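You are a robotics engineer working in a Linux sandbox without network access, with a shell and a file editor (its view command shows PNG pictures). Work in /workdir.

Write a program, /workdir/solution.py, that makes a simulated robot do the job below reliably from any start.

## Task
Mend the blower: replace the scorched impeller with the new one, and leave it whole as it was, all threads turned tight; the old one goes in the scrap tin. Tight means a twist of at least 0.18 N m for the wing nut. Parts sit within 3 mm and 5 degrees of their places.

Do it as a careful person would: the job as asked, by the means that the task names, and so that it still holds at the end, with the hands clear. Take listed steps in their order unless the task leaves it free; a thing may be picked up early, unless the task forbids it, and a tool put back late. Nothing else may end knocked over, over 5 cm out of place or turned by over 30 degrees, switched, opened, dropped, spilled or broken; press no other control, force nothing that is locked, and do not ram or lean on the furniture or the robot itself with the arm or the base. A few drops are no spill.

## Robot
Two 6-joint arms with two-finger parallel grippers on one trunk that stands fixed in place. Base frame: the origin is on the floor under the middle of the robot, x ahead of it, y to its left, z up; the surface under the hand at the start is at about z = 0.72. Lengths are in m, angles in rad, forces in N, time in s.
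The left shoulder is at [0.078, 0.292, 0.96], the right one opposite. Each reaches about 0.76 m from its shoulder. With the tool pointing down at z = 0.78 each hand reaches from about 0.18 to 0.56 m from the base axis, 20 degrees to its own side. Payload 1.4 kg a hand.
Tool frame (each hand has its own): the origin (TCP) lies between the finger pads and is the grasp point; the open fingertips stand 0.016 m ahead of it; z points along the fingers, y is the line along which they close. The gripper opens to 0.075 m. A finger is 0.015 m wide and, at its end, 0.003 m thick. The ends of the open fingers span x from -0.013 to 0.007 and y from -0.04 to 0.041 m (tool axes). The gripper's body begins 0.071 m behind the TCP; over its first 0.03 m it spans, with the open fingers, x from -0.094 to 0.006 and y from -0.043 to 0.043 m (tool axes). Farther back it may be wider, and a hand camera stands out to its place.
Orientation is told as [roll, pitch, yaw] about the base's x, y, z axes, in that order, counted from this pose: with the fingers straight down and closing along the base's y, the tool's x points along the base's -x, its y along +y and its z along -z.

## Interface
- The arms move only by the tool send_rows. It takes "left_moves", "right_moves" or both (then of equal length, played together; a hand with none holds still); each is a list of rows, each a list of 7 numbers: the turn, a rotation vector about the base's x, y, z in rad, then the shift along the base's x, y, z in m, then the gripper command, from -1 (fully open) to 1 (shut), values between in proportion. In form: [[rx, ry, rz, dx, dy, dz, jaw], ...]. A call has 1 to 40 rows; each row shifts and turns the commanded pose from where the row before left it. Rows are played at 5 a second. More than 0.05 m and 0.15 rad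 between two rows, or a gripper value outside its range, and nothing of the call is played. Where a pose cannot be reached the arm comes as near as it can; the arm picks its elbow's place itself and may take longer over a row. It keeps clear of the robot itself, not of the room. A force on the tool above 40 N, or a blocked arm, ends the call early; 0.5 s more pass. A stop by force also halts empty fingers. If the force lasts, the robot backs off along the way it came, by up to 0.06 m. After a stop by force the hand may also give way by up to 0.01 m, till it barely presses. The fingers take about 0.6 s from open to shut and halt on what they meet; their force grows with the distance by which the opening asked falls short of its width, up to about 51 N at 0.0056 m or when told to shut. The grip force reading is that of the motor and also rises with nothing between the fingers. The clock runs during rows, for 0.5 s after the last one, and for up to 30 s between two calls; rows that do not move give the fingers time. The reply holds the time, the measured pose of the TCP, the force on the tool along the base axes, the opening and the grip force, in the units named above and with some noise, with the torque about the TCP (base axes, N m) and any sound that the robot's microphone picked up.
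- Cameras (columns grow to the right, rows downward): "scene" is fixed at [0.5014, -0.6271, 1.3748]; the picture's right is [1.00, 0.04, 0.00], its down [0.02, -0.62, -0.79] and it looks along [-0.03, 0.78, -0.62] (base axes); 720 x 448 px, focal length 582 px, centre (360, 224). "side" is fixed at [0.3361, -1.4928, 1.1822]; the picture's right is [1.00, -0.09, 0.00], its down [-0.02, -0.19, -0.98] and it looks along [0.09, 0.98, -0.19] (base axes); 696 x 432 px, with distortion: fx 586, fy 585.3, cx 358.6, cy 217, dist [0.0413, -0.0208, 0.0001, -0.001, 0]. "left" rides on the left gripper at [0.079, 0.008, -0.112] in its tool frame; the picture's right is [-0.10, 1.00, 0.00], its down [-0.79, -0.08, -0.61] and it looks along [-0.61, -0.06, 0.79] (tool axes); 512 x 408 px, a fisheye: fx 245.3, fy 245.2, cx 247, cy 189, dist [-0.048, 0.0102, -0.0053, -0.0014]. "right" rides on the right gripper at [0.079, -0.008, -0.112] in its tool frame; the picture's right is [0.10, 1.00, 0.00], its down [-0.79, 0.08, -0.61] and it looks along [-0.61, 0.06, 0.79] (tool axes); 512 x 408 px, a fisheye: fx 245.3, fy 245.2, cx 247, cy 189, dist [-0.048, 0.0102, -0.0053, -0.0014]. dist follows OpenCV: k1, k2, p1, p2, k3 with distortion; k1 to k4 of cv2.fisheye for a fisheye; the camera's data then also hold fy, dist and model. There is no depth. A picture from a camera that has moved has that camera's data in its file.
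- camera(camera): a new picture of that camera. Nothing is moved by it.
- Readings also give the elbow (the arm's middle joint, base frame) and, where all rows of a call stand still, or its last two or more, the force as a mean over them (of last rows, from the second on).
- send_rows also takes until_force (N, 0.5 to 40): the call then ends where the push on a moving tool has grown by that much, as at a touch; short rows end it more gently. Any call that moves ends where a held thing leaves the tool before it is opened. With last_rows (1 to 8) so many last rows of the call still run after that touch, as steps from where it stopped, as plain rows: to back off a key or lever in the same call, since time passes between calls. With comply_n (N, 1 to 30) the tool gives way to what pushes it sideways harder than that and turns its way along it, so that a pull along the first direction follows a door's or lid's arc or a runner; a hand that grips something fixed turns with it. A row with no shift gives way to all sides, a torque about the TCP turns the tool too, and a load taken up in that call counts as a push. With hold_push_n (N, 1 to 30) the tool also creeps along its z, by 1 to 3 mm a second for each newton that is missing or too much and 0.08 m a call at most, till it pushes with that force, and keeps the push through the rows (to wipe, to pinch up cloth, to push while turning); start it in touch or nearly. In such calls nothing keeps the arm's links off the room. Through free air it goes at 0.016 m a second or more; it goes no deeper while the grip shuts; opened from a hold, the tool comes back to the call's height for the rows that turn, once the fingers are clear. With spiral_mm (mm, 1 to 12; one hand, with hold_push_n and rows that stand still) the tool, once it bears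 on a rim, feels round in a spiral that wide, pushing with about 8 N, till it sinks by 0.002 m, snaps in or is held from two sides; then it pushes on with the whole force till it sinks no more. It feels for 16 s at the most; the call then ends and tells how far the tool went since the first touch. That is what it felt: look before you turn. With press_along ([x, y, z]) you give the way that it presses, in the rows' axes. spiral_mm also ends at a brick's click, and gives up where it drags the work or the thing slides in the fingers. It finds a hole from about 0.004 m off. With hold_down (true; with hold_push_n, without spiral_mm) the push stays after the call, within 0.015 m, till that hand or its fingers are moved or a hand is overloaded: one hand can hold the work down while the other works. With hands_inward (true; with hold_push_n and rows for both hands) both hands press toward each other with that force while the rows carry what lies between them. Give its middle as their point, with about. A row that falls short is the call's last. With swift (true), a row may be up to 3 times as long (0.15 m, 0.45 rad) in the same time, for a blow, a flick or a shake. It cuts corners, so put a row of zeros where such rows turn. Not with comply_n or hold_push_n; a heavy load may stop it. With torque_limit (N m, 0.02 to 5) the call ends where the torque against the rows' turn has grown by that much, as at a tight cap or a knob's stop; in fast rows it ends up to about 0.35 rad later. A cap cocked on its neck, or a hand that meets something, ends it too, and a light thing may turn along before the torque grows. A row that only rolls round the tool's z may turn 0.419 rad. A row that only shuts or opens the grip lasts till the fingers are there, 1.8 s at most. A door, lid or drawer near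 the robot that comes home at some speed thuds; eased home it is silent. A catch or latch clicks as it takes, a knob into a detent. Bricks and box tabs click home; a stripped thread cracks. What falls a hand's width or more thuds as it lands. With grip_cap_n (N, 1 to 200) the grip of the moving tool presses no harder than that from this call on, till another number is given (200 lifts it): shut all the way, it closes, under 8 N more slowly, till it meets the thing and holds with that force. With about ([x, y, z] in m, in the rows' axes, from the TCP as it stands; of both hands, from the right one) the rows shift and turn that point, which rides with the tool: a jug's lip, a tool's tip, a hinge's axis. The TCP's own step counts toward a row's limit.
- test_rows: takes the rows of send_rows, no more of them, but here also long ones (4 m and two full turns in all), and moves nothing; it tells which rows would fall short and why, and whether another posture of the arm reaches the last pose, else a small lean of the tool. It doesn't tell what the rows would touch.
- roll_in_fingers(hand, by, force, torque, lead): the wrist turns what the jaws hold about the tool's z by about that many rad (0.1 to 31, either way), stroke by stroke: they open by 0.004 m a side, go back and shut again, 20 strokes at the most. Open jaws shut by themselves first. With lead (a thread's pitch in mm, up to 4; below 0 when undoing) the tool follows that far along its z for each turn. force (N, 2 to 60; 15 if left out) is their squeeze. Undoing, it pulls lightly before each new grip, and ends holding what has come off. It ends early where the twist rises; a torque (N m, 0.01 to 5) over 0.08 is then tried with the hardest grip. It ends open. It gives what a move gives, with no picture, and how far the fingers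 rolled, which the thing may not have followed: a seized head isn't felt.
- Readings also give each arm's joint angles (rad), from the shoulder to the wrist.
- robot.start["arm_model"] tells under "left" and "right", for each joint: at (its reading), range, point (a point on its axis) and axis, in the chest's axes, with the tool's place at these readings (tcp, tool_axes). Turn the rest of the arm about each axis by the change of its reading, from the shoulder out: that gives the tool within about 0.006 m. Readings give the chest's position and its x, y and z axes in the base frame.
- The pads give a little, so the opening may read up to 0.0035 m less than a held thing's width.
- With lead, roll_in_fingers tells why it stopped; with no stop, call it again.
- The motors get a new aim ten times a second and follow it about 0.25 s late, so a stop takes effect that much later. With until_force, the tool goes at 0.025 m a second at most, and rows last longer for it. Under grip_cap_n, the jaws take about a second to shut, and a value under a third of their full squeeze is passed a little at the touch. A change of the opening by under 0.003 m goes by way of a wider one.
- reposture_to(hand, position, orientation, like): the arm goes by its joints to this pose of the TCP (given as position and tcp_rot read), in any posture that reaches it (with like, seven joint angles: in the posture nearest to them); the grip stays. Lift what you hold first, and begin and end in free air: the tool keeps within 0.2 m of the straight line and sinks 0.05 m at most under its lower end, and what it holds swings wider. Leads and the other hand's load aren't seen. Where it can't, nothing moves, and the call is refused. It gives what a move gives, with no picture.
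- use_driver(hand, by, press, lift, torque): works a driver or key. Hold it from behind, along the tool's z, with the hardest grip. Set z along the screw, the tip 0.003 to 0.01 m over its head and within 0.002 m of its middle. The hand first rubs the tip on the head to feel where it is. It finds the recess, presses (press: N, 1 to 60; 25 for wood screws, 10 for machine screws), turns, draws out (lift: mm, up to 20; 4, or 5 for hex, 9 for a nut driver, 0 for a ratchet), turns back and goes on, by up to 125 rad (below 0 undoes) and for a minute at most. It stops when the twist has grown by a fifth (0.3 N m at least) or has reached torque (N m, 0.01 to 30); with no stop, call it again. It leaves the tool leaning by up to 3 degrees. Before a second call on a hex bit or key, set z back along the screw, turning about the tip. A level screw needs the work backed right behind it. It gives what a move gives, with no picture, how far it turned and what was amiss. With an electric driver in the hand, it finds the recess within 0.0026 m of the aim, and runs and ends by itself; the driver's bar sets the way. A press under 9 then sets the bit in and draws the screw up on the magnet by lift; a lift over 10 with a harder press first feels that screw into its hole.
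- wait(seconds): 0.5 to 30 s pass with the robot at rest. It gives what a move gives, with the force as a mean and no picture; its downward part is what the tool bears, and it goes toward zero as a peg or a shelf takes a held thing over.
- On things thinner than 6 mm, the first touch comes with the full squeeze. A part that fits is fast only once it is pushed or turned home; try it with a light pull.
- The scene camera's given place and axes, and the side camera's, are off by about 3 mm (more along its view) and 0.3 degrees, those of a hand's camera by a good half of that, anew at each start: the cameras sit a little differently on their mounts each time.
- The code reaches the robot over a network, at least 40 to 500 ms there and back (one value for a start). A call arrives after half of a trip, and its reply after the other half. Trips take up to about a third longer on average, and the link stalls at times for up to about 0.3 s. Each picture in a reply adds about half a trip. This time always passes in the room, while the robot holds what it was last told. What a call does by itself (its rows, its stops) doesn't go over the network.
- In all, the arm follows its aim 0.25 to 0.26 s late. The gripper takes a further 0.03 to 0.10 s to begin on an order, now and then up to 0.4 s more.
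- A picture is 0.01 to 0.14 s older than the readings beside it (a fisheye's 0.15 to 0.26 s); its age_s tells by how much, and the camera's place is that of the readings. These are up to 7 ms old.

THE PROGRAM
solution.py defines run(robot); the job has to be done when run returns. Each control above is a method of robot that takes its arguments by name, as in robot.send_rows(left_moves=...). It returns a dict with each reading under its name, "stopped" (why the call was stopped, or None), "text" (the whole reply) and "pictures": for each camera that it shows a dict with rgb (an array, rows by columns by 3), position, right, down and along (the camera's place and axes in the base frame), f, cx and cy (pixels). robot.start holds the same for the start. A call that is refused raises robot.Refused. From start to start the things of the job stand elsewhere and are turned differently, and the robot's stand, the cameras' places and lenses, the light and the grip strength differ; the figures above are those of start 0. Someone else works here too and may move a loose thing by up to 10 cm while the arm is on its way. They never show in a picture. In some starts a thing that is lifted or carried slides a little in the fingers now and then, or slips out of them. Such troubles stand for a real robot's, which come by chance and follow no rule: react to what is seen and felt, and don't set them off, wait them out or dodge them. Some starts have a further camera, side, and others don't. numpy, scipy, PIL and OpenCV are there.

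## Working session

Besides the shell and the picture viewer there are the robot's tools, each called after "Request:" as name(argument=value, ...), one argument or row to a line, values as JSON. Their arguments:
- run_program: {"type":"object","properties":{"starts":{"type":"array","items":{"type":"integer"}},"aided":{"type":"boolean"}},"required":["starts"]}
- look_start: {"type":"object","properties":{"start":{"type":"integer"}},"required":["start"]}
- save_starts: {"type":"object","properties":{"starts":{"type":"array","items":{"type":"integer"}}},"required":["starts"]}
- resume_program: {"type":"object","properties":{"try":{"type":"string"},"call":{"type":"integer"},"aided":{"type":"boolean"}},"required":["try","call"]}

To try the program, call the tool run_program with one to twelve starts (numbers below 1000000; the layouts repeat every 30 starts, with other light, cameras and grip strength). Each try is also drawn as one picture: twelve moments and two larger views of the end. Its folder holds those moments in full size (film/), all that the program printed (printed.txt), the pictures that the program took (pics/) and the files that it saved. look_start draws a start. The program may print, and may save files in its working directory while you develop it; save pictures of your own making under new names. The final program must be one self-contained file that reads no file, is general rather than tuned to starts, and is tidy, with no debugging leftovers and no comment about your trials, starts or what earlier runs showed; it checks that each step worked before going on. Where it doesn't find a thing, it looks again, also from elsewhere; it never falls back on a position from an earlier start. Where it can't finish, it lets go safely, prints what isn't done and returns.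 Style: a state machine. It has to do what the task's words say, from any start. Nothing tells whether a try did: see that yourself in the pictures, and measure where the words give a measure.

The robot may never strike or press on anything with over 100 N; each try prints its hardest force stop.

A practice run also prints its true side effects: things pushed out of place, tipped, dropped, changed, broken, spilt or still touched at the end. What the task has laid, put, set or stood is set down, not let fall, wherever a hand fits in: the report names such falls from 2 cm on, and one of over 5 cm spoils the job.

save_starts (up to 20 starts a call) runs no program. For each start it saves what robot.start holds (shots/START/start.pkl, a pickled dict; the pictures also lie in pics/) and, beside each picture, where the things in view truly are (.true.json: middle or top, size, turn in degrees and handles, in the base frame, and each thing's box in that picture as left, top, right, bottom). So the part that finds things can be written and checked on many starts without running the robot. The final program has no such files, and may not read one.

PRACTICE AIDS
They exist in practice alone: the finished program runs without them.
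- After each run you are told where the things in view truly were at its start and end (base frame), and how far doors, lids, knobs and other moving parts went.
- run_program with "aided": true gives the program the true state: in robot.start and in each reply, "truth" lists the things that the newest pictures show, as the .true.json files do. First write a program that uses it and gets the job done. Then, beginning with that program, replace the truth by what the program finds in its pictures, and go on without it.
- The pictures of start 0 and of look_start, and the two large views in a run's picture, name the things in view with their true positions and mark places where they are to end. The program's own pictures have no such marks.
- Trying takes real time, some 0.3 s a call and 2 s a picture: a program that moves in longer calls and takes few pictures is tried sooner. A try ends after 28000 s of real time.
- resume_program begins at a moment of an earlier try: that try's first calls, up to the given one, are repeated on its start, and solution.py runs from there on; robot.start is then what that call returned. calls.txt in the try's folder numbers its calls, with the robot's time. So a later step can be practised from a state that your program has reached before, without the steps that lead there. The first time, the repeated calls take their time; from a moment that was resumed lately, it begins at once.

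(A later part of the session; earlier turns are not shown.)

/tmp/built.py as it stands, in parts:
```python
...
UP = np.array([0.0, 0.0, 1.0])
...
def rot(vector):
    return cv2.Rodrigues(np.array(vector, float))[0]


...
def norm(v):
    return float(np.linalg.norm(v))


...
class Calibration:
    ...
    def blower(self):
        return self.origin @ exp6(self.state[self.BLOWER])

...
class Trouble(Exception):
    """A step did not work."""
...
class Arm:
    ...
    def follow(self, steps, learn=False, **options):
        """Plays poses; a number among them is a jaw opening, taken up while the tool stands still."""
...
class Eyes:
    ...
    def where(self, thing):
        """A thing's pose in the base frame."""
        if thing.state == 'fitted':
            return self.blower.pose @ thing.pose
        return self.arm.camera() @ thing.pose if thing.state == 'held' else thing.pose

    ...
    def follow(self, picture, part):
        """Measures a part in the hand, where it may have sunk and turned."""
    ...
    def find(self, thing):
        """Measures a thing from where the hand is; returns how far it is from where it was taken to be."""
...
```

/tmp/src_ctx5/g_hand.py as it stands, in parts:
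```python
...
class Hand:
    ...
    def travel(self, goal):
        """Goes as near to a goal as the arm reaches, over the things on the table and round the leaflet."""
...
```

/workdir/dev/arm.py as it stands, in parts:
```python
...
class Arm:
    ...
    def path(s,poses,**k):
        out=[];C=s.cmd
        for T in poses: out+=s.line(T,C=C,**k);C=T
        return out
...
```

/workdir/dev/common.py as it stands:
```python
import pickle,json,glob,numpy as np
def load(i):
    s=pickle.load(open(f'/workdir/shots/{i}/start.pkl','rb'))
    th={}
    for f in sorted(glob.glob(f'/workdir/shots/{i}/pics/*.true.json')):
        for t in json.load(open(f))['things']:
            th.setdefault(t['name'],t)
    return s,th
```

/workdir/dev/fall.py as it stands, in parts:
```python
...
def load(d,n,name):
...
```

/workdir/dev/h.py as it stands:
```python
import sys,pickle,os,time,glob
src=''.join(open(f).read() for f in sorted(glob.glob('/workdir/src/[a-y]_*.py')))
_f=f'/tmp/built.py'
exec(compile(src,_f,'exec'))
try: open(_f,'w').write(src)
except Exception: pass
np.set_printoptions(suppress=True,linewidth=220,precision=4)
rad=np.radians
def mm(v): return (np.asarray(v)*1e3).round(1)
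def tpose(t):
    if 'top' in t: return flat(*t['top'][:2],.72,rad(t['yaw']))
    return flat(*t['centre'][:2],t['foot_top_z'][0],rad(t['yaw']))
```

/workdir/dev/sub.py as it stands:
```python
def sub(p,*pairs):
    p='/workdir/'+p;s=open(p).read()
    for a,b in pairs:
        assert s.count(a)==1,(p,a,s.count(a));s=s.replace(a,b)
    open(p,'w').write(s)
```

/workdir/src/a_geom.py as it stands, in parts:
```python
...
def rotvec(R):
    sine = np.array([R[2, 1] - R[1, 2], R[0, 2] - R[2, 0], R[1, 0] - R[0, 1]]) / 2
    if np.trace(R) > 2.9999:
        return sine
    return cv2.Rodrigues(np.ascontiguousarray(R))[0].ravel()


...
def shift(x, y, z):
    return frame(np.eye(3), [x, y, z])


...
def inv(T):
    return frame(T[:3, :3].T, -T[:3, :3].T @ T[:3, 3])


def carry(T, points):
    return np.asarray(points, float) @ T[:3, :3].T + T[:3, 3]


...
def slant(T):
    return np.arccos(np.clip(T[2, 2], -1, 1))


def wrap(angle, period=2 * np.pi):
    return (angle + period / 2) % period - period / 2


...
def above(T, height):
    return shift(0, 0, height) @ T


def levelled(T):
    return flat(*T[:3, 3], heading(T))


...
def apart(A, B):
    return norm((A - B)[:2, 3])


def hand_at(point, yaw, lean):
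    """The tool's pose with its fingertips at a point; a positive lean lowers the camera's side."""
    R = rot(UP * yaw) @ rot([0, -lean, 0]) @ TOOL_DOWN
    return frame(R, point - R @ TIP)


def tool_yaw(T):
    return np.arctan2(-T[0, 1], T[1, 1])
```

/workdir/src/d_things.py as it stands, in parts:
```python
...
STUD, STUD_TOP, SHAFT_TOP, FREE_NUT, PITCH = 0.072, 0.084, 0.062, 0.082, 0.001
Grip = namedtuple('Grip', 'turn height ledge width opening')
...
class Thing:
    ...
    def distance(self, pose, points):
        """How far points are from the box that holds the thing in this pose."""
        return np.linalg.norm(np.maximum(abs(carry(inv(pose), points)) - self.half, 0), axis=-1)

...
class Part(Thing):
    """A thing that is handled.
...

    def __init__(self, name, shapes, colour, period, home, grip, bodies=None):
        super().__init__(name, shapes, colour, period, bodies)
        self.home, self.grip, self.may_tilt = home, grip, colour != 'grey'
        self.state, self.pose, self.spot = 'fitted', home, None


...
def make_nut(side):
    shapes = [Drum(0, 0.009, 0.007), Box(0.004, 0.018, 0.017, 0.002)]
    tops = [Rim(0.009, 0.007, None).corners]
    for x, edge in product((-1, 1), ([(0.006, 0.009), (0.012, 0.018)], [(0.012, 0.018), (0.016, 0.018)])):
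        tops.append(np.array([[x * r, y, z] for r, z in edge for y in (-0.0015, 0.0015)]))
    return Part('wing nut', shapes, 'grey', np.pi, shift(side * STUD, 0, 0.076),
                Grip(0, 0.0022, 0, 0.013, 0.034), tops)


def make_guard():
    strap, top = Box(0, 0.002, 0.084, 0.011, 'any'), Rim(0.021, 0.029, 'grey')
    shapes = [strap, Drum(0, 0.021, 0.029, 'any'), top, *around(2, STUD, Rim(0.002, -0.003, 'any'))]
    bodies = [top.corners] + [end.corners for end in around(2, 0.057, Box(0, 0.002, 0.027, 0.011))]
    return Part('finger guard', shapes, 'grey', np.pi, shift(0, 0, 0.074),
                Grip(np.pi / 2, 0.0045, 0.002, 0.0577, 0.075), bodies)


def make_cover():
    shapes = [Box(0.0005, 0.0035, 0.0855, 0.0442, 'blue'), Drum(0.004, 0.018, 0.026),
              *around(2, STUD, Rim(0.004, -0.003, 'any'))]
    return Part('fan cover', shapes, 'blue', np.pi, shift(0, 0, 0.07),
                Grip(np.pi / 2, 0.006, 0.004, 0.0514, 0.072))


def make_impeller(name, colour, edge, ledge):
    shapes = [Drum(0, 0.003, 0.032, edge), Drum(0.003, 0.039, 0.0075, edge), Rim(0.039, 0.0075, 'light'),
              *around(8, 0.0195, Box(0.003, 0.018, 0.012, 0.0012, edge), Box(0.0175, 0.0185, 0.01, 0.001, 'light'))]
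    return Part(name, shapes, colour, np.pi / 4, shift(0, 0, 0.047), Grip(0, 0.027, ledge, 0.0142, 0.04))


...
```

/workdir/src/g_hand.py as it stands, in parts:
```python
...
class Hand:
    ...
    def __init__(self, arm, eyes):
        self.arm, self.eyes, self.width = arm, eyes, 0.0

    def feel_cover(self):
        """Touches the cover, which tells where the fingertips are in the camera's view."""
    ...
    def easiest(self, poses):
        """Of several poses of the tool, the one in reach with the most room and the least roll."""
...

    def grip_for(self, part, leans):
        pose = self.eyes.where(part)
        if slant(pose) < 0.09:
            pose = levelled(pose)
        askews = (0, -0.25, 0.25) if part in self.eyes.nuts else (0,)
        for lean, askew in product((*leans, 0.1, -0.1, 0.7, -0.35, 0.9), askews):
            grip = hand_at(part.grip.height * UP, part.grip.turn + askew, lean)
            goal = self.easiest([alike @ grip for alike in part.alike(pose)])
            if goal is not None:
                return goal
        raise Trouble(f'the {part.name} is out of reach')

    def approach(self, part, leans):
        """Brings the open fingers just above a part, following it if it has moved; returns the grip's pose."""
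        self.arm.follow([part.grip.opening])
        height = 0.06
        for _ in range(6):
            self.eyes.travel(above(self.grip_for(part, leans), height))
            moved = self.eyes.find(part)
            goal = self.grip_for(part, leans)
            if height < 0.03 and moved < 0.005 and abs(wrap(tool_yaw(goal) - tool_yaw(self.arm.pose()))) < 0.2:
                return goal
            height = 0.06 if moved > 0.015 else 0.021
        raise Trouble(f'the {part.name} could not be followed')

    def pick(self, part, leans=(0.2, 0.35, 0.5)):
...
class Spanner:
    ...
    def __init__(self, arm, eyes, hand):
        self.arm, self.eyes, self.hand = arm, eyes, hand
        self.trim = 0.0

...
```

```bash
cd /workdir; cat src/e_table.py; grep -n "HAND\b\|^TIP\|^TRAVEL\|def hand_at" -A6 src/a_geom.py | head -70; cat dev/pics.py; ls runs/033_start133/looks | awk -F. '$1>655 && $1<700' | tr '\n' ' '
```

```text
# ---------------------------------------------------------------- room on the table

TRAVEL = TABLE + 0.112
HAND = 0.001 * np.array([[x, side * y, z] for side in (-1, 1) for x, y, z in (
    (0, 30, 16), (-53, 40, -50), (-94, 0, -71), (-94, 43, -71), (-94, 43, -110), (-45, 43, -90), (100, 25, -100))])


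def copies(points, places, yaws):
    """Points turned by each of the yaws and moved to each of the places."""
    (x, y, z), cos, sin = points.T, np.cos(yaws)[:, None], np.sin(yaws)[:, None]
    return np.stack([cos * x - sin * y, sin * x + cos * y, z + 0 * cos], -1) + places[:, None]


class Table:
    """A map of the bare table top, with the leaflet that stands on it."""

    CELL = 0.005

    def __init__(self, pictures, blower):
        self.places, self.blower = level_grid([0.42, 0.25, TABLE], 0.6, self.CELL), blower
        bare = np.zeros(self.places.shape[:2], np.uint8)
        for picture in pictures:
            rgb, seen = picture.from_above(self.places)
            bare |= seen & (share(rgb, 'wood') > 0.5)
        bare = cv2.morphologyEx(bare, cv2.MORPH_OPEN, disc(1))
        _, patches, sizes, _ = cv2.connectedComponentsWithStats(bare)
        if len(sizes) < 2:
            raise Trouble('there is no bare table in sight')
        bare = np.uint8(patches == 1 + sizes[1:, cv2.CC_STAT_AREA].argmax())
        top = cv2.fillConvexPoly(0 * bare, cv2.convexHull(cv2.findNonZero(bare)), 1)
        self.room, self.inland = (cv2.distanceTransform(free, cv2.DIST_L2, 5) * self.CELL for free in (bare, top))
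        self.beam = Thing('robot\'s cross-beam', [Box(-0.12, 0.12, 0.12, 0.43, 'dark')], 'grey', np.pi)
        self.beam.pose = shift(0.04, 0, TABLE + 0.11)
        self.leaflet = Thing('leaflet', [Box(-0.15, 0.15, 0.21, 0.04, 'light')], 'grey', 2 * np.pi)
        self.leaflet.pose = self.leaflet_foot(np.float32(bare)) @ frame(rot([-0.47, 0, 0]), [0, 0.007, 0.113])

    def leaflet_foot(self, bare):
        """The pose of the leaflet's foot: a covered oblong with bare table before it and at its ends."""
        found = []
        for yaw in np.radians(np.arange(0, 360, 3)):
            x, y, _ = (level_grid([0, 0, 0], 0.27, self.CELL) @ rot(UP * yaw)).transpose(2, 0, 1)
            inside = (abs(x) < 0.205) & (abs(y) < 0.092)
            front, ends = (abs(x) < 0.205) & (abs(y + 0.11) < 0.01), (abs(abs(x) - 0.225) < 0.01) & (abs(y) < 0.092)
            kernel = np.float32(front / front.sum() + ends / ends.sum() - 4 * inside / inside.sum())
            scores = cv2.filter2D(bare, -1, kernel, borderType=cv2.BORDER_CONSTANT)
            scores *= (self.places - self.blower.pose[:3, 3]) @ towards(yaw + np.pi / 2) > 0.15
            found.append((scores.max(), flat(*self.places.reshape(-1, 3)[scores.argmax()], yaw)))
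        return max(found, key=first)[1]

    def least(self, distances, places):
        """The least of a map's values over each row of places."""
        return sample(distances, (places - self.places[0, 0])[..., 1::-1] / self.CELL).min(-1)

    def hand_room(self, hands):
        """How well each row of points on a hand keeps clear of the leaflet, the blower and the robot."""
        leaflet, blower, beam = (thing.distance(thing.pose, hands).min(-1)
                                 for thing in (self.leaflet, self.blower, self.beam))
        room = np.minimum(leaflet, 0.06) + 2 * np.minimum(leaflet - 0.025, 0) + np.minimum(blower, 0.03)
        return np.where((beam < 0.03) | (leaflet <= 0), -1, room)

    def headroom(self, places):
        """How far a hand that travels over these places stays from the leaflet, measured from its axis."""
        return self.leaflet.distance(self.leaflet.pose, places * [1, 1, 0] + TRAVEL * UP)

    def spot_for(self, part, base, taken):
        """The best pose to set a part down in, clear of the (thing, pose) pairs that are taken."""
        places = self.places[::2, ::2][self.room[::2, ::2] > 0.01]
        places = places[(abs(np.linalg.norm((places - base)[:, :2], axis=1) - 0.36) < 0.13) & (places[:, 0] > 0.22)]
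        if not len(places):
            raise Trouble('there is no bare table in reach')
        rolls = np.tile([0, -0.4, 0.4, -0.8, 0.8, -1.2, 1.2], len(places))
        places = np.repeat(places, 7, 0)
        yaws = np.arctan2(places[:, 1] - base[1], places[:, 0] - base[0]) + rolls
        outline = np.array(list(product(np.linspace(-1, 1, 9), np.linspace(-1, 1, 5), [0])))
        covered = copies(outline * np.maximum(part.half, 0.02), places, yaws - part.grip.turn)
        room = np.min([self.least(self.room, covered)]
                      + [thing.distance(pose, covered).min(1) for thing, pose in taken], 0)
        hands = copies(carry(hand_at(part.grip.height * UP, 0, 0.3), HAND), places, yaws)
        offsets = places - self.blower.pose[:3, 3]
        way = places[:, None] - np.linspace(0, 0.7, 6)[:, None] * offsets[:, None]
        score = (3 * np.minimum(room, 0.03) + 2 * self.hand_room(hands) + np.minimum(self.headroom(way).min(1), 0.14)
                 + 0.3 * np.minimum(self.least(self.inland, covered), 0.08)
                 + 1.5 * np.minimum(self.beam.distance(self.beam.pose, way).min(1), 0.17)
                 - 0.04 * np.linalg.norm(offsets, axis=1) - 0.006 * abs(rolls))
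        best = np.argmax(score - (room < 0.006))
        if room[best] < 0.006:
            raise Trouble(f'there is no room for the {part.name}')
        return flat(*places[best], yaws[best] - part.grip.turn)
11:TIP = np.array([0.0015, 0, 0.016])
12-
13-
14-# ---------------------------------------------------------------- rigid motions
15-
16-def rot(vector):
17-    return cv2.Rodrigues(np.array(vector, float))[0]
--
107:def hand_at(point, yaw, lean):
108-    """The tool's pose with its fingertips at a point; a positive lean lowers the camera's side."""
109-    R = rot(UP * yaw) @ rot([0, -lean, 0]) @ TOOL_DOWN
110-    return frame(R, point - R @ TIP)
111-
112-
113-def tool_yaw(T):
# pics.py run [n...]: sheet of the program's own pictures; without n lists them
import sys,glob,os,cv2,numpy as np
d='../runs/'+sys.argv[1]+'/pics/';fs=sorted(glob.glob(d+'*_left.png'),key=lambda f:int(os.path.basename(f).split('_')[0]))
ns=[int(os.path.basename(f).split('_')[0]) for f in fs]
cams=[l.split() for l in open(d+'../calls.txt') if 'camera' in l]
if len(sys.argv)==2: print(len(ns),ns[:5],ns[-5:],len(cams),cams[-1])
else:
    ims=[]
    for a in sys.argv[2:]:
        for n in (range(*map(int,a.split(':'))) if ':' in a else [int(a)]):
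            im=cv2.imread(fs[n]);im=cv2.resize(im[95:255,150:350],(512,408),interpolation=cv2.INTER_CUBIC) if os.environ.get('Z') else im;cv2.putText(im,f'{n} call {cams[n-1][0]}',(4,22),0,.8,(0,255,255),2);ims.append(im)
    c=min(len(ims),4 if len(ims)>9 else 3)
    while len(ims)%c: ims.append(ims[0]*0)
    s=np.vstack([np.hstack(ims[i:i+c]) for i in range(0,len(ims),c)])
    cv2.imwrite('/tmp/o.png',cv2.resize(s,None,fx=3/max(c,3),fy=3/max(c,3),interpolation=cv2.INTER_AREA))
657.pkl 660.pkl 662.pkl 664.pkl 666.pkl 676.pkl 678.pkl 680.pkl 682.pkl 684.pkl 686.pkl 689.pkl 691.pkl 
```

View /workdir/runs/033_start133/film.png

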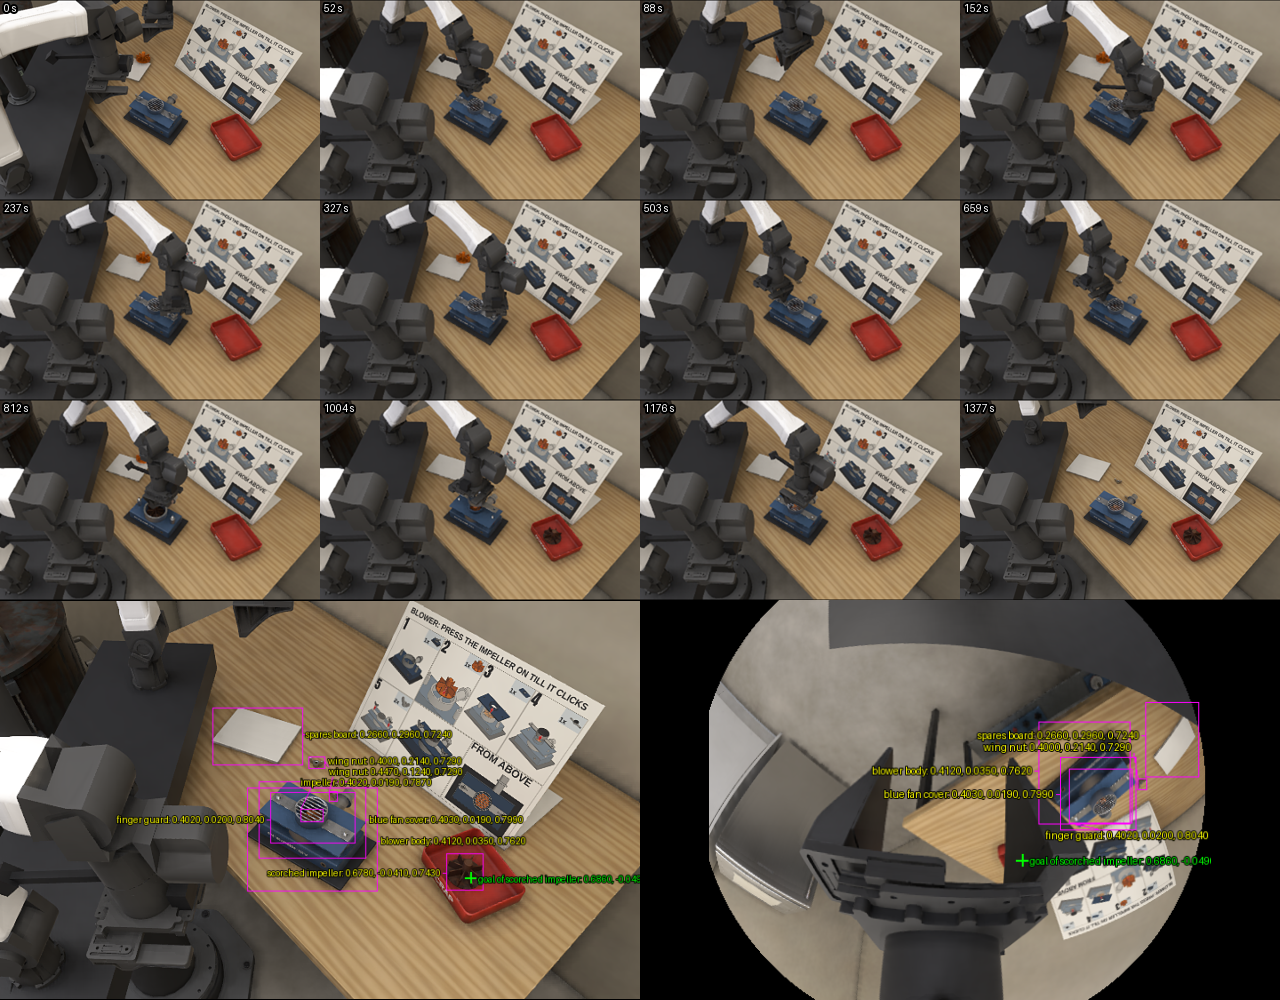

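```bash
cd /workdir; for s in 161 191; do echo == $s; awk '/TAKE new impeller/{f=1} /DELIVER new impeller/{f=0} f' runs/033_start$s/out.txt | grep -v -E 'see |RECOVER|LOOK_AGAIN' | cut -c1-170; done; grep -n "def hide_gripper" -A22 src/b_vision.py; grep -c "met something" runs/0{22,23,28,32,33}_*/out.txt runs/0{24,30}_*/printed.txt | grep -v ':0'
```

```text
== 161
[590 871] TAKE new impeller on the blower 5
[593 878]    find new impeller loose 12.1 true [224.4  34.4   8. ] yaw 167 tilt 0 err [4.  1.8 1.2] -0deg slant 0.9
[595 880]    find new impeller loose 0.7 true [224.4  34.4   8. ] yaw 167 tilt 0 err [3.4 1.5 1.7] 0deg slant 0.9
[602 891]    met -0.5 miss [ 1.8 -1.1  5.5] F [-6.2, 0.1, 1.9]
Trouble: the fingers met something at the new impeller.
[617 917] TAKE new impeller on the blower 5
[620 928]    find new impeller loose 1.5 true [224.4  34.4   8. ] yaw 167 tilt 0 err [ 1.1 -0.7  0.5] -1deg slant 2.4
[622 930]    find new impeller loose 0.6 true [224.4  34.4   8. ] yaw 167 tilt 0 err [ 1.  -0.1  1.5] -0deg slant 1.4
[629 940]    met 1.5 miss [-1.   1.2  4.5] F [-3.5, 0.0, 0.0]
Trouble: the fingers met something at the new impeller.
[644 966] TAKE new impeller on the blower 5
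[647 977]    find new impeller loose 3.4 true [224.8  33.5   8. ] yaw 167 tilt 0 err [ 1.  -0.   1.2] -1deg slant 2.1
[649 979]    find new impeller loose 0.3 true [224.8  33.5   8. ] yaw 167 tilt 0 err [0.7 0.1 1.4] -0deg slant 1.4
[656 990]    met -1.0 miss [ 2.5 -0.4 11. ] F [6.2, 0.8, 5.9]
Trouble: the fingers met something at the new impeller.
[671 1016] TAKE new impeller on the blower 5
[674 1028]    find new impeller loose 3.4 true [224.8  33.5   8. ] yaw 167 tilt 0 err [ 0.8 -0.3  0.8] -1deg slant 2.4
[676 1030]    find new impeller loose 0.5 true [224.8  33.5   8. ] yaw 167 tilt 0 err [ 0.9 -0.7  0.6] -1deg slant 2.2
[684 1043]    met -0.2 miss [ 2.4  0.1 13.4] F [4.4, 0.8, 6.2]
[686 1044]    find new impeller loose 1.6 true [224.8  33.5   8. ] yaw 167 tilt 0 err [0.4 0.8 2.4] -1deg slant 0.9
[687 1047]    grip 0.0145 39.1 miss [-1.8 -0.9 -3.7] tipB [224.   34.1  31.7]
[689 1050]    held new impeller grip pt [-0.7  0.1 11.9] ytilt -0.3 true [222.3  36.8  54. ] yaw 166 tilt 0 err [ 1.1 -1.5  2.2] -0deg slant 0.7
== 191
[624 902] TAKE new impeller on the blower 5
[627 910]    find new impeller loose 6.4 true [224.4  34.4   8. ] yaw 167 tilt 0 err [3.4 4.7 0.8] 0deg slant 1.0
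[629 912]    find new impeller loose 0.9 true [224.4  34.4   8. ] yaw 167 tilt 0 err [2.7 4.1 0.9] -0deg slant 1.3
[637 924]    met -1.8 miss [ 2.5 -1.3 11.2] F [4.7, 0.9, 6.5]
Trouble: the fingers met something at the new impeller.
[652 950] TAKE new impeller on the blower 5
[655 959]    find new impeller loose 3.6 true [224.8  33.5   8. ] yaw 167 tilt 0 err [0.6 2.  1. ] -1deg slant 1.9
[657 961]    find new impeller loose 0.6 true [224.8  33.5   8. ] yaw 167 tilt 0 err [0.3 2.6 1. ] -0deg slant 1.2
[667 975]    met -2.2 miss [ 1.  -0.1  8. ] F [-6.9, 0.1, 2.5]
Trouble: the fingers met something at the new impeller.
[682 1000] TAKE new impeller on the blower 5
[685 1008]    find new impeller loose 3.3 true [225.2  32.6   8. ] yaw 167 tilt 0 err [0.5 1.1 1. ] -0deg slant 2.0
[687 1010]    find new impeller loose 1.2 true [225.2  32.6   8. ] yaw 167 tilt 0 err [1.2 0.1 1. ] -0deg slant 1.9
[698 1026]    met -1.4 miss [ 3.6 -0.1 13.6] F [1.9, 0.2, 6.7]
[702 1030]    find new impeller loose 2.4 true [226.   30.7   8. ] yaw 166 tilt 0 err [1.4 4.2 2. ] -0deg slant 0.5
[703 1032]    grip 0.0146 40.1 miss [-1.2  1.7 -1.4] tipB [227.4  34.4  33.2]
[705 1035]    held new impeller grip pt [-0.9  0.3 14.2] ytilt -0.4 true [224.3  32.2  49. ] yaw 166 tilt 0 err [2.2 2.5 2.5] 0deg slant 0.6
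107:    def hide_gripper(self, mount, width):
108-        for side in (-1, 1):
109-            finger = carry(inv(mount), FINGER * [1, side, 1] + [0, side * width / 2, 0])
110-            self.hide(finger[:5])
111-            self.hide(finger[3:])
112-        rail = self.pixels(carry(inv(mount), [[0.006, y, -0.061] for y in np.linspace(-0.08, 0.08, 17)]))
113-        body = np.vstack([rail, [[rail[-1, 0], 999], [rail[0, 0], 999]]])
114-        cv2.fillPoly(self.mask, [np.round(body).astype(np.int32)], 0)
115-
116-
117-# ---------------------------------------------------------------- shapes
118-
119-class Box:
120-    """An upright box about the z axis; a shape without a colour only hides others."""
121-
122-    solid = True
123-
124-    def __init__(self, low, high, half_x, half_y, colour=None):
125-        self.middle, self.half = UP * (low + high) / 2, np.array([half_x, half_y, (high - low) / 2])
126-        self.colour = colour
127-        self.corners = self.middle + np.array(list(product((-1, 1), repeat=3))) * self.half
128-
129-    def outline(self, eye):
runs/023_start45/out.txt:1
runs/032_start101/out.txt:1
runs/032_start71/out.txt:1
runs/032_start96/out.txt:1
runs/033_start161/out.txt:3
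runs/033_start191/out.txt:2
```

```bash
cd /workdir/dev; grep -n "^FINGER" -A3 ../src/*.py; cat > /tmp/s1.py <<'EOF'
from h import *
def sends(run):
    f=open(f'/workdir/runs/{run}/sends.pkl','rb')
    while True:
        try: yield pickle.load(f)
        except EOFError: return
base=np.array([.06,.3,0])
for run,lo,hi in (('033_start161',595,604),('033_start161',650,658),('033_start191',660,669)):
    print(run)
    for s in sends(run):
        if lo<=s['n']<=hi:
            p,g=s['pose'],s['goal'];b=np.arctan2(g[1,3]-.3,g[0,3]-.06);m=rot(-b*UP)@(p-g)[:3,3]
            print(s['n'],s['who'][-3:-1],'r',round(norm((g[:3,3]-base)[:2]),3),'goal z',mm(g[2,3]-.72),'lean',round(np.arccos(-g[2,2]),2),'miss',mm(m),'F',s['F'],'q',s['q'][1:4].round(3),'c-q',mm(s['c']-s['q'])[1:4],'way',s['way'][1:4])
# all picks: miss after the lift to the grip
import glob
R=[]
for d in sorted(glob.glob('/workdir/runs/0[23][2389]_*')):
    if not os.path.exists(d+'/sends.pkl'): continue
    L=list(sends(os.path.basename(d)))
    for a,s in zip(L,L[1:]):
        if s['who'][-3:-1]==['pick','go'] and 'descend' in a['who']:
            g=s['goal'];b=np.arctan2(g[1,3]-.3,g[0,3]-.06);m=rot(-b*UP)@(s['pose']-g)[:3,3];R.append([norm((g[:3,3]-base)[:2]),*mm(m),s['w']])
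R=np.array(R)
for lo,hi in((0,.35),(.35,.42),(.42,.47),(.47,.51),(.51,.7)):
    k=(R[:,0]>lo)&(R[:,0]<=hi);print(lo,hi,k.sum(),R[k,1:4].mean(0).round(1),R[k,1:4].std(0).round(1),'max',np.linalg.norm(R[k,1:4],axis=1).max().round(1))
print(R[np.linalg.norm(R[:,1:4],axis=1)>5].round(3))
EOF
PYTHONPATH=. python /tmp/s1.py
```

```text
../src/b_vision.py:6:FINGER = np.array([[6, 0, 17], [6, 3, 17], [-3, 0, 17], [-14, 0, 2], [6, 7, -8],
../src/b_vision.py-7-                   [6, 27, -55], [6, 28, -72], [-53, 0, -50], [6, 0, -72]]) / 1000
../src/b_vision.py-8-
../src/b_vision.py-9-Traceback (most recent call last):
  File "/tmp/s1.py", line 1, in <module>
    from h import *
  File "/workdir/dev/h.py", line 4, in <module>
    exec(compile(src,_f,'exec'))
    ~~~~^^^^^^^^^^^^^^^^^^^^^^^^
  File "/tmp/built.py", line 5, in <module>
    import cv2
ModuleNotFoundError: No module named 'cv2'
```

```bash
cd /workdir/dev; cp /tmp/s1.py s1.py; python s1.py
```

```text
033_start161
596 ['pick', 'go'] r 0.528 goal z 67.2 lean 0.2 miss [-1.7 -0.8 -4.7] F [2.4, -0.4, 0.6] q [1.255 0.612 1.044] c-q [ 20.4 -39.1  17.2] way [ 1. -1. -1.]
597 ['take', 'pick'] r 0.528 goal z 67.2 lean 0.2 miss [5.2 0.3 6.7] F [-6.6, -0.5, 0.6] q [1.261 0.556 1.07 ] c-q [12.7  3.2 -1. ] way [ 1. -1.  1.]
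598 ['take', 'pick'] r 0.528 goal z 67.2 lean 0.2 miss [-0.   0.3 -1.5] F [2.5, -0.8, 1.3] q [1.266 0.577 1.066] c-q [ 7.3  4.8 -3.8] way [ 1.  1. -1.]
599 ['descend', 'go'] r 0.528 goal z 53.6 lean 0.2 miss [0.2 0.5 2.5] F [-0.5, 0.0, 1.2] q [1.273 0.601 1.034] c-q [  9.9  18.2 -18.6] way [ 1.  1. -1.]
600 ['descend', 'go'] r 0.528 goal z 50.6 lean 0.2 miss [-2.8 -0.6 -5.1] F [0.1, 0.1, -0.6] q [1.282 0.625 1.013] c-q [ 1.3  0.2 -6.7] way [ 1.  1. -1.]
601 ['descend', 'go'] r 0.528 goal z 41.8 lean 0.2 miss [2.3 0.1 3.4] F [4.9, -0.2, 1.4] q [1.284 0.623 0.994] c-q [ -0.7  19.8 -13.2] way [ 1.  1. -1.]
602 ['descend', 'go'] r 0.528 goal z 38.8 lean 0.2 miss [ 1.7 -1.2  5.5] F [-6.2, 0.1, 1.9] q [1.281 0.632 0.988] c-q [ 17.7  14.9 -15.3] way [ 1.  1. -1.]
603 ['pick', 'go'] r 0.528 goal z 52.6 lean 0.2 miss [1.2 0.5 6.8] F [-10.1, -0.1, -1.0] q [1.264 0.606 1.032] c-q [-11.3   4.9  -8.9] way [-1. -1.  1.]
604 ['recover', 'withdraw'] r 0.529 goal z 59.4 lean 0.21 miss [ 2.1 -0.  -0.6] F [4.8, 0.1, -0.4] q [1.268 0.6   1.026] c-q [-10.   -1.1   4.9] way [-1. -1.  1.]
033_start161
650 ['pick', 'go'] r 0.529 goal z 66.5 lean 0.2 miss [0.1 0.2 0.4] F [0.2, 0.6, 0.7] q [1.281 0.539 1.089] c-q [ -0.   28.1 -21. ] way [ 1.  1. -1.]
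651 ['descend', 'go'] r 0.529 goal z 54.9 lean 0.2 miss [ 2.3 -0.5  8.2] F [-5.1, -0.1, -0.7] q [1.268 0.581 1.046] c-q [ -7.6  18.3 -17.1] way [-1.  1. -1.]
652 ['descend', 'go'] r 0.529 goal z 51.9 lean 0.2 miss [-1.2  1.1 -4.8] F [2.7, -0.8, 0.0] q [1.295 0.591 1.03 ] c-q [ -4.1  15.8 -10.6] way [ 1.  1. -1.]
653 ['descend', 'go'] r 0.529 goal z 41.2 lean 0.2 miss [ 3.  -0.8  3.8] F [6.5, 0.1, 0.5] q [1.304 0.58  1.017] c-q [-30.9  47.7 -29.2] way [-1.  1. -1.]
654 ['descend', 'go'] r 0.529 goal z 38.2 lean 0.2 miss [2.7 1.2 6.5] F [8.0, 0.3, 1.4] q [1.287 0.616 0.992] c-q [-10.8  17.  -13.2] way [-1.  1. -1.]
655 ['descend', 'go'] r 0.529 goal z 35.2 lean 0.2 miss [2.4 0.3 8.3] F [4.9, 0.6, 5.6] q [1.295 0.604 1.   ] c-q [ 12.2  33.7 -29.5] way [ 1.  1. -1.]
656 ['descend', 'go'] r 0.529 goal z 32.2 lean 0.2 miss [ 2.5 -0.5 11. ] F [6.2, 0.8, 5.9] q [1.296 0.603 1.   ] c-q [ 15.4  38.5 -37.3] way [ 1.  1. -1.]
657 ['pick', 'go'] r 0.529 goal z 51.5 lean 0.2 miss [2.4 1.1 9.6] F [-0.8, 0.0, 1.3] q [1.281 0.562 1.056] c-q [-18.5  44.8 -27. ] way [-1.  1.  1.]
658 ['recover', 'withdraw'] r 0.531 goal z 61.1 lean 0.21 miss [2.5 0.2 4.1] F [-4.3, 0.0, 0.4] q [1.282 0.545 1.063] c-q [-10.9  20.1 -11.1] way [-1.  1.  1.]
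033_start191
660 ['take', 'pick'] r 0.528 goal z 67.1 lean 0.2 miss [0.5 0.2 4. ] F [-3.2, 0.3, -1.4] q [1.247 0.589 1.065] c-q [-15.    8.1  -7.7] way [-1. -1.  1.]
661 ['take', 'pick'] r 0.528 goal z 67.1 lean 0.2 miss [-2.7 -0.1 -5.3] F [-3.1, 0.2, 0.3] q [1.253 0.614 1.048] c-q [ 3.2 -6.4  1.7] way [ 1.  1. -1.]
662 ['take', 'pick'] r 0.528 goal z 67.1 lean 0.2 miss [ 0.5 -0.5  1.4] F [9.2, 2.1, -1.5] q [1.249 0.596 1.056] c-q [-14.2   1.5   0.7] way [-1. -1.  1.]
663 ['descend', 'go'] r 0.528 goal z 56.5 lean 0.2 miss [-3.2  2.  -7.5] F [3.1, 1.0, 0.2] q [1.259 0.653 1.003] c-q [  8.  -14.3   9.3] way [ 1.  1. -1.]
664 ['descend', 'go'] r 0.528 goal z 44.5 lean 0.2 miss [-1.1  0.3 -1.6] F [-0.2, 0.7, 2.0] q [1.273 0.65  0.987] c-q [  5.1  14.3 -11.4] way [ 1.  1. -1.]
665 ['descend', 'go'] r 0.528 goal z 40.5 lean 0.2 miss [-0.2 -0.3  3.6] F [4.3, 0.1, -0.9] q [1.262 0.668 0.972] c-q [-9.9  4.2 -8. ] way [-1.  1. -1.]
666 ['descend', 'go'] r 0.528 goal z 37.5 lean 0.2 miss [-0.5  1.6  5. ] F [-6.8, -0.5, 3.6] q [1.26  0.677 0.964] c-q [26.  -0.3 -8.7] way [ 1.  1. -1.]
667 ['descend', 'go'] r 0.528 goal z 34.5 lean 0.2 miss [ 1.  -0.1  8. ] F [-6.9, 0.1, 2.5] q [1.276 0.645 0.982] c-q [ 13.9  22.7 -34.1] way [ 1. -1. -1.]
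668 ['pick', 'go'] r 0.528 goal z 50.8 lean 0.2 miss [-4.5 -0.3 -4. ] F [2.3, 0.7, -1.4] q [1.256 0.668 0.994] c-q [-14.8 -15.6  10.6] way [-1. -1.  1.]
669 ['recover', 'withdraw'] r 0.523 goal z 46.8 lean 0.19 miss [-0.1 -0.2  0.4] F [2.7, -0.2, -1.2] q [1.259 0.66  1.001] c-q [-17.8   1.1  -0.7] way [-1. -1.  1.]
0 0.35 61 [0.1 0.1 0.4] [1.3 0.6 0.8] max 3.1
0.35 0.42 78 [-0.2  0.   0.2] [1.4 0.7 0.9] max 6.3
0.42 0.47 60 [-0.3  0.1  0.4] [1.  0.7 0.9] max 5.0
0.47 0.51 31 [-0.2 -0.1  0.7] [1.2 0.7 0.9] max 3.8
0.51 0.7 28 [0.2 0.  1.5] [2.6 1.  4.5] max 18.2
[[ 0.387  5.3    1.4    3.2    0.034]
 [ 0.528  7.6   -2.    16.4    0.04 ]
 [ 0.562 -2.9    0.1   -7.     0.04 ]
 [ 0.528  1.2    0.5    6.8    0.04 ]
 [ 0.528  4.4   -0.5    8.8    0.04 ]
 [ 0.529  2.4    1.1    9.6    0.04 ]
 [ 0.527  1.6    0.3    6.     0.04 ]
 [ 0.528 -4.5   -0.3   -4.     0.04 ]
 [ 0.529 -3.1    1.4   -4.6    0.04 ]]
```

```bash
cd /workdir; ls -d runs/0{22,23,28,32,33}_* | wc -l; for d in runs/0{22,23,32,33}_*; do awk -v d=$(basename $d) '/ find / {for(i=1;i<=NF;i++) if($i=="loose"){ if($(i+1)+0>25) print d, $0}}' $d/out.txt | cut -c1-120; done; cat dev/mock.py | head -50
```

```text
50
022_start30 [746 1156]    find wing nut loose 126.8 true [ 184.6 -140.7    0. ] yaw -65 tilt 0 err [-83.7 -84.   79. ] 4
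022_start30 [823 1318]    find wing nut loose 83.6 true [ 16.4 159.8   0. ] yaw 179 tilt 0 err [ -43.9 -140.3   -1.2] -1
022_start30 [842 1355]    find wing nut loose 85.4 true [ 16.4 159.8   0. ] yaw 179 tilt 0 err [ -42.5 -153.7   -1.3] 4d
022_start34 [839 1507]    find wing nut loose 57.4 true [ 296.8 -329.8    0. ] yaw -112 tilt 0 err [3.  3.2 0.5] -1deg s
022_start37 [456 683]    find new impeller loose 72.3 true [  97.7 -169.8    0. ] yaw -128 tilt 0 err [10.6  2.4  1.2] 0
022_start38 [730 1123]    find wing nut loose 47.8 true [ 429.7 -331.9    0. ] yaw -87 tilt 0 err [-4.5  3.2 -1.2] -14de
022_start39 [449 659]    find scrap tin loose 28.4 true [-271.3   57.6    0. ] yaw 154 tilt None err [14.2  8.9 -2.8] 89
022_start41 [356 556]    find wing nut loose 110.7 true [71.3  0.9 76. ] yaw -180 tilt 0 err [-58.5  63.8   3. ] -36deg 
022_start41 [358 559]    find wing nut loose 28.1 true [-72.6  -0.4  82. ] yaw -51 tilt 0 err [57.7 60.7 -3. ] 51deg sla
022_start41 [362 569]    find wing nut loose 74.7 true [-72.6  -0.4  82. ] yaw -51 tilt 0 err [-5.4 -1.6 -3. ] 15deg sla
022_start41 [364 574]    find wing nut loose 100.0 true [71.3  0.9 76. ] yaw -180 tilt 0 err [-68.2  55.5   3. ] -36deg 
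022_start41 [400 644]    find wing nut loose 25.4 true [-72.6  -0.4  82. ] yaw -51 tilt 0 err [23.7 85.8 -3. ] -54deg sl
022_start41 [404 649]    find wing nut loose 111.7 true [71.3  0.9 76. ] yaw -180 tilt 0 err [-28.6 102.4   3. ] -81deg 
022_start41 [406 652]    find wing nut loose 92.5 true [-72.6  -0.4  82. ] yaw -51 tilt 0 err [ 22.8 106.2  -3. ] -47deg
022_start41 [410 657]    find wing nut loose 86.1 true [-72.6  -0.4  82. ] yaw -51 tilt 0 err [-3.1 20.1 -3. ] -86deg sl
022_start41 [427 689]    find wing nut loose 32.2 true [71.3  0.9 76. ] yaw -180 tilt 0 err [ 3.5 95.3  3. ] -89deg slan
022_start41 [429 691]    find wing nut loose 105.6 true [-72.6  -0.4  82. ] yaw -51 tilt 0 err [ 42.3 106.6  -3. ] -62de
022_start41 [431 694]    find wing nut loose 26.5 true [-72.6  -0.4  82. ] yaw -51 tilt 0 err [ 16.2 102.6  -3. ] -46deg
022_start41 [433 697]    find wing nut loose 105.1 true [71.3  0.9 76. ] yaw -180 tilt 0 err [-22.7 103.8   3. ] -81deg 
022_start41 [435 700]    find wing nut loose 96.9 true [-72.6  -0.4  82. ] yaw -51 tilt 0 err [ 24.4 107.   -3. ] -47deg
022_start41 [454 734]    find wing nut loose 98.2 true [-72.6  -0.4  82. ] yaw -51 tilt 0 err [ 24.2 106.2  -3. ] -47deg
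022_start41 [458 739]    find wing nut loose 94.2 true [-72.6  -0.4  82. ] yaw -51 tilt 0 err [38.5 19.9 -3. ] -66deg sl
022_start41 [460 742]    find wing nut loose 135.8 true [-72.6  -0.4  82. ] yaw -51 tilt 0 err [  -2.6 -109.5   -3. ] -6
033_start133 [662 1032]    find wing nut loose 52.8 true [  15.5 -113.2    0. ] yaw -160 tilt 0 err [ 3.2 -0.9 -2. ] -4d
# kinematic dry run
from ov import *
from common import load
import traceback
class Scene:
    def __init__(s,c,gains): s.c=c;s.rgb=np.float32(c['rgb'])[...,:3];s.rgb=s.rgb*colour_gains(s.rgb)
    def from_above(s,g):
        c=s.c;q=(g-np.array(c['position']))@np.array([c['right'],c['down'],c['along']]).T;at=q[...,:2]/np.maximum(q[...,2:],1e-3)*c['f']+[c['cx'],c['cy']]
        return sample(s.rgb,at),sample(np.ones(s.rgb.shape[:2],np.float32),at)>.99
class Rob:
    class Refused(Exception): pass
    def __init__(s,start): s.start=start
def dry(i,verbose=False):
    s,th=load(i);job=Job(Rob(s));arm,eyes,hand,sp=job.arm,job.eyes,job.hand,job.spanner
    S=dict(q=arm.joints(),w=.075,path=[],rows=0)
    B=tpose(th['blue fan cover']);B[2,3]=TABLE;LF=flat(*th['leaflet']['centre'][:2],TABLE,rad(th['leaflet']['yaw'])) if 'leaflet' in th else None
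    arm.joints=lambda:S['q'];arm.read=lambda n:{'width':S['w'],'moment':[0,0,.6]}[n]
    def follow(steps,learn=False,**o):
        if 'torque_limit' in o and job.steps[0][0].pose[2,3]<.0765: return True
        for st in steps:
            S['rows']+=1
            if np.ndim(st):
                q=arm.aim_at(st);S['jump']=max(S.get('jump',0),abs(q-S['q'])[:3].max());S['q']=q;arm.goal=st;h=eyes.held();S['path'].append((st,h and eyes.where(h),h,job.state.__name__,len(job.steps)))
            else: S['w']=st if st>0 else job.steps[0][0].grip.width
    arm.follow=follow;arm.settle=lambda g,*a:follow([g]);arm.descend=lambda g,*a:(arm.go(above(g,-.002),g),setattr(job.link,'heard','snap'),0.0)[2]
    eyes.look=lambda:None;hand.holds=lambda:True;eyes.find=lambda t:0.0;arm.calibration.feel=lambda *a:None
    def see(*a,**k): eyes.blower.pose=B;return True
    eyes.see_blower=see
    imp=th.get('impeller');T={eyes.blower:B,eyes.tin:tpose(th['scrap tin']),eyes.new:tpose(imp) if imp else flat(.3,.35,TABLE,0)}
    eyes.candidates=lambda p,t,*a:[T[t]];eyes.in_place=lambda p:True
    def cf():
        return sp.arm.pose()[2,3]>0 and job.steps[0][1]=='on the table'
    sp.comes_free=cf
    pics=[Scene(s['pictures']['scene'],1)]+[Picture(s['pictures'][k],colour_gains(np.float32(s['pictures'][k]['rgb']))) for k in('left','right')]
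    init=Table.__init__;foot=Table.leaflet_foot
    Table.__init__=lambda t,p,b:init(t,pics,b)
    if LF is not None: Table.leaflet_foot=lambda t,b:LF
    job.state=job.calibrate;msg=''
    import builtins;pr=builtins.print;builtins.print=lambda *a,**k:None
    try:
        while job.state: job.state=job.state()
    except Trouble as e: msg=f'{job.state.__name__} {len(job.steps)} {e} '+' '.join(x.name for x in traceback.extract_tb(e.__traceback__)[1:])
    finally: Table.__init__=init;Table.leaflet_foot=foot;builtins.print=pr
    t=eyes.table;r=[]
    if t:
        beam=Thing('b',[Box(-.033,.033,.12,.43,'x')],'',1);bp=shift(.04,0,.823)
        for th_,pose in((t.leaflet,t.leaflet.pose),(beam,bp)):
            r.append(min((th_.distance(pose,carry(p,HAND)).min(),st,n) for p,hp,h,st,n in S['path']))
            r.append(min([(th_.distance(pose,carry(hp,h.corners)).min(),st,n) for p,hp,h,st,n in S['path'] if h] or [(9,'',0)]))
    print(i,S['rows'],round(S['jump'],2),[(int(a*1e3),b[:4],c) for a,b,c in r],[tuple((p.spot[:2,3]*100).round().astype(int).tolist()) for p in eyes.parts if p.spot is not None],msg)
```

```bash
cd /workdir; cat > dev/e2.py <<'EOF'
from sub import sub
sub('src/d_things.py',
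('''    def __init__(self, name, shapes, colour, period, home, grip, bodies=None):
        super().__init__(name, shapes, colour, period, bodies)
        self.home, self.grip, self.may_tilt = home, grip, colour != 'grey'
''','''    def __init__(self, name, shapes, colour, period, home, grips, bodies=None):
        super().__init__(name, shapes, colour, period, bodies)
        self.home, self.grips, self.grip, self.may_tilt = home, grips, grips[0], colour != 'grey'
'''),
('''    return Part('wing nut', shapes, 'grey', np.pi, shift(side * STUD, 0, 0.076),
                Grip(0, 0.0022, 0, 0.013, 0.034), tops)
''','''    boss = [Grip(askew, 0.0022, 0, 0.013, 0.034) for askew in (0, -0.25, 0.25, -0.45, 0.45)]
    wing_tips = Grip(np.pi / 2, 0.0022, 0, 0.032, 0.048)
    return Part('wing nut', shapes, 'grey', np.pi, shift(side * STUD, 0, 0.076), [*boss, wing_tips], tops)
'''),
("Grip(np.pi / 2, 0.0045, 0.002, 0.0577, 0.075), bodies)","[Grip(np.pi / 2, 0.0045, 0.002, 0.0577, 0.075)], bodies)"),
("Grip(np.pi / 2, 0.006, 0.004, 0.0514, 0.072))","[Grip(np.pi / 2, 0.006, 0.004, 0.0514, 0.072)])"),
("Grip(0, 0.027, ledge, 0.0142, 0.04))","[Grip(0, 0.027, ledge, 0.0142, 0.04)])"))
sub('src/e_table.py',
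('''

def copies(''','''BLOWER_BOXES = np.array([[0.105, 0.062, 0.008], [0.086, 0.046, 0.08], [0.03, 0.1, 0.068]])


def copies('''),
('''    def headroom(self''','''    def finger_room(self, pose, opening):
        """How far the open fingers stay from the blower; below zero where they would meet it."""
        edges = np.linspace(FINGER[:, None], FINGER[None], 5).reshape(-1, 3) + [0, opening / 2, 0]
        points = carry(inv(self.blower.pose) @ pose, np.vstack([edges, edges * [1, -1, 1]]))
        return (abs(points)[:, None] - BLOWER_BOXES).max(-1).min()

    def headroom(self'''),
('''                 - 0.04 * np.linalg.norm(offsets''','''                 + 0.5 * np.minimum(self.blower.distance(self.blower.pose, places), 0.12)
                 - 0.04 * np.linalg.norm(offsets'''))
sub('src/g_hand.py',
('''        self.arm, self.eyes, self.width = arm, eyes, 0.0
''','''        self.arm, self.eyes, self.width = arm, eyes, 0.0
        self.blocked = []
'''),
('''    def grip_for(self, part, leans):
        pose = self.eyes.where(part)
        if slant(pose) < 0.09:
            pose = levelled(pose)
        askews = (0, -0.25, 0.25) if part in self.eyes.nuts else (0,)
        for lean, askew in product((*leans, 0.1, -0.1, 0.7, -0.35, 0.9), askews):
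            grip = hand_at(part.grip.height * UP, part.grip.turn + askew, lean)
            goal = self.easiest([alike @ grip for alike in part.alike(pose)])
            if goal is not None:
                return goal
        raise Trouble(f'the {part.name} is out of reach')

    def approach(self, part, leans):
        """Brings the open fingers just above a part, following it if it has moved; returns the grip's pose."""
        self.arm.follow([part.grip.opening])
        height = 0.06
        for _ in range(6):
            self.eyes.travel(above(self.grip_for(part, leans), height))
            moved = self.eyes.find(part)
            goal = self.grip_for(part, leans)
            if height < 0.03 and moved < 0.005 and abs(wrap(tool_yaw(goal) - tool_yaw(self.arm.pose()))) < 0.2:
                return goal
            height = 0.06 if moved > 0.015 else 0.021
        raise Trouble(f'the {part.name} could not be followed')
''','''    def drawback(self, part, grip, goal):
        """How much speaks against a grip on a loose part: the blower close by, and grips like it that were blocked."""
        if part.state == 'fitted':
            return 0
        alike = [apart(goal, pose) < 0.015 and norm(rotvec((inv(goal) @ pose)[:3, :3])) < 0.35 for pose in self.blocked]
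        return max(0.005 - self.eyes.table.finger_room(goal, grip.opening), 0) + 0.01 * sum(alike)

    def grip_for(self, part, leans):
        """The grip in reach with the least drawback, and the tool's pose for it."""
        pose, choices = self.eyes.where(part), []
        if slant(pose) < 0.09:
            pose = levelled(pose)
        for lean, grip in product((*leans, 0.1, -0.1, 0.7, -0.35, 0.9), part.grips):
            goal = self.easiest([alike @ hand_at(grip.height * UP, grip.turn, lean) for alike in part.alike(pose)])
            if goal is not None:
                choices.append((self.drawback(part, grip, goal), grip, goal))
                if choices[-1][0] == 0:
                    break
        if not choices:
            raise Trouble(f'the {part.name} is out of reach')
        return min(choices, key=first)[1:]

    def approach(self, part, leans):
        """Brings the open fingers just above a part, following it if it has moved; returns the grip and its pose."""
        (grip, goal), height = self.grip_for(part, leans), 0.06
        for _ in range(6):
            self.arm.follow([grip.opening])
            self.eyes.travel(above(goal, height))
            before, moved = self.eyes.where(part), self.eyes.find(part)
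            if height < 0.03 and moved < 0.005:
                return grip, self.eyes.where(part) @ inv(before) @ goal
            (grip, goal), height = self.grip_for(part, leans), 0.06 if moved > 0.015 else 0.021
        raise Trouble(f'the {part.name} could not be followed')
'''))
EOF
grep -n "def levelled" -A6 src/a_geom.py; grep -n "def slant" -A4 src/a_geom.py;  grep -n "def apart" -A4 src/a_geom.py; grep -n "def carry" -A4 src/a_geom.py; cp -r src dev/src_033
```

```text
94:def levelled(T):
95-    return flat(*T[:3, 3], heading(T))
96-
97-
98-def turned(T, point, angle):
99-    """A pose turned about the upright line through a point."""
100-    return flat(*point, angle) @ shift(*-point) @ T
70:def slant(T):
71-    return np.arccos(np.clip(T[2, 2], -1, 1))
72-
73-
74-def wrap(angle, period=2 * np.pi):
103:def apart(A, B):
104-    return norm((A - B)[:2, 3])
105-
106-
107-def hand_at(point, yaw, lean):
50:def carry(T, points):
51-    return np.asarray(points, float) @ T[:3, :3].T + T[:3, 3]
52-
53-
54-def exp6(x):
```

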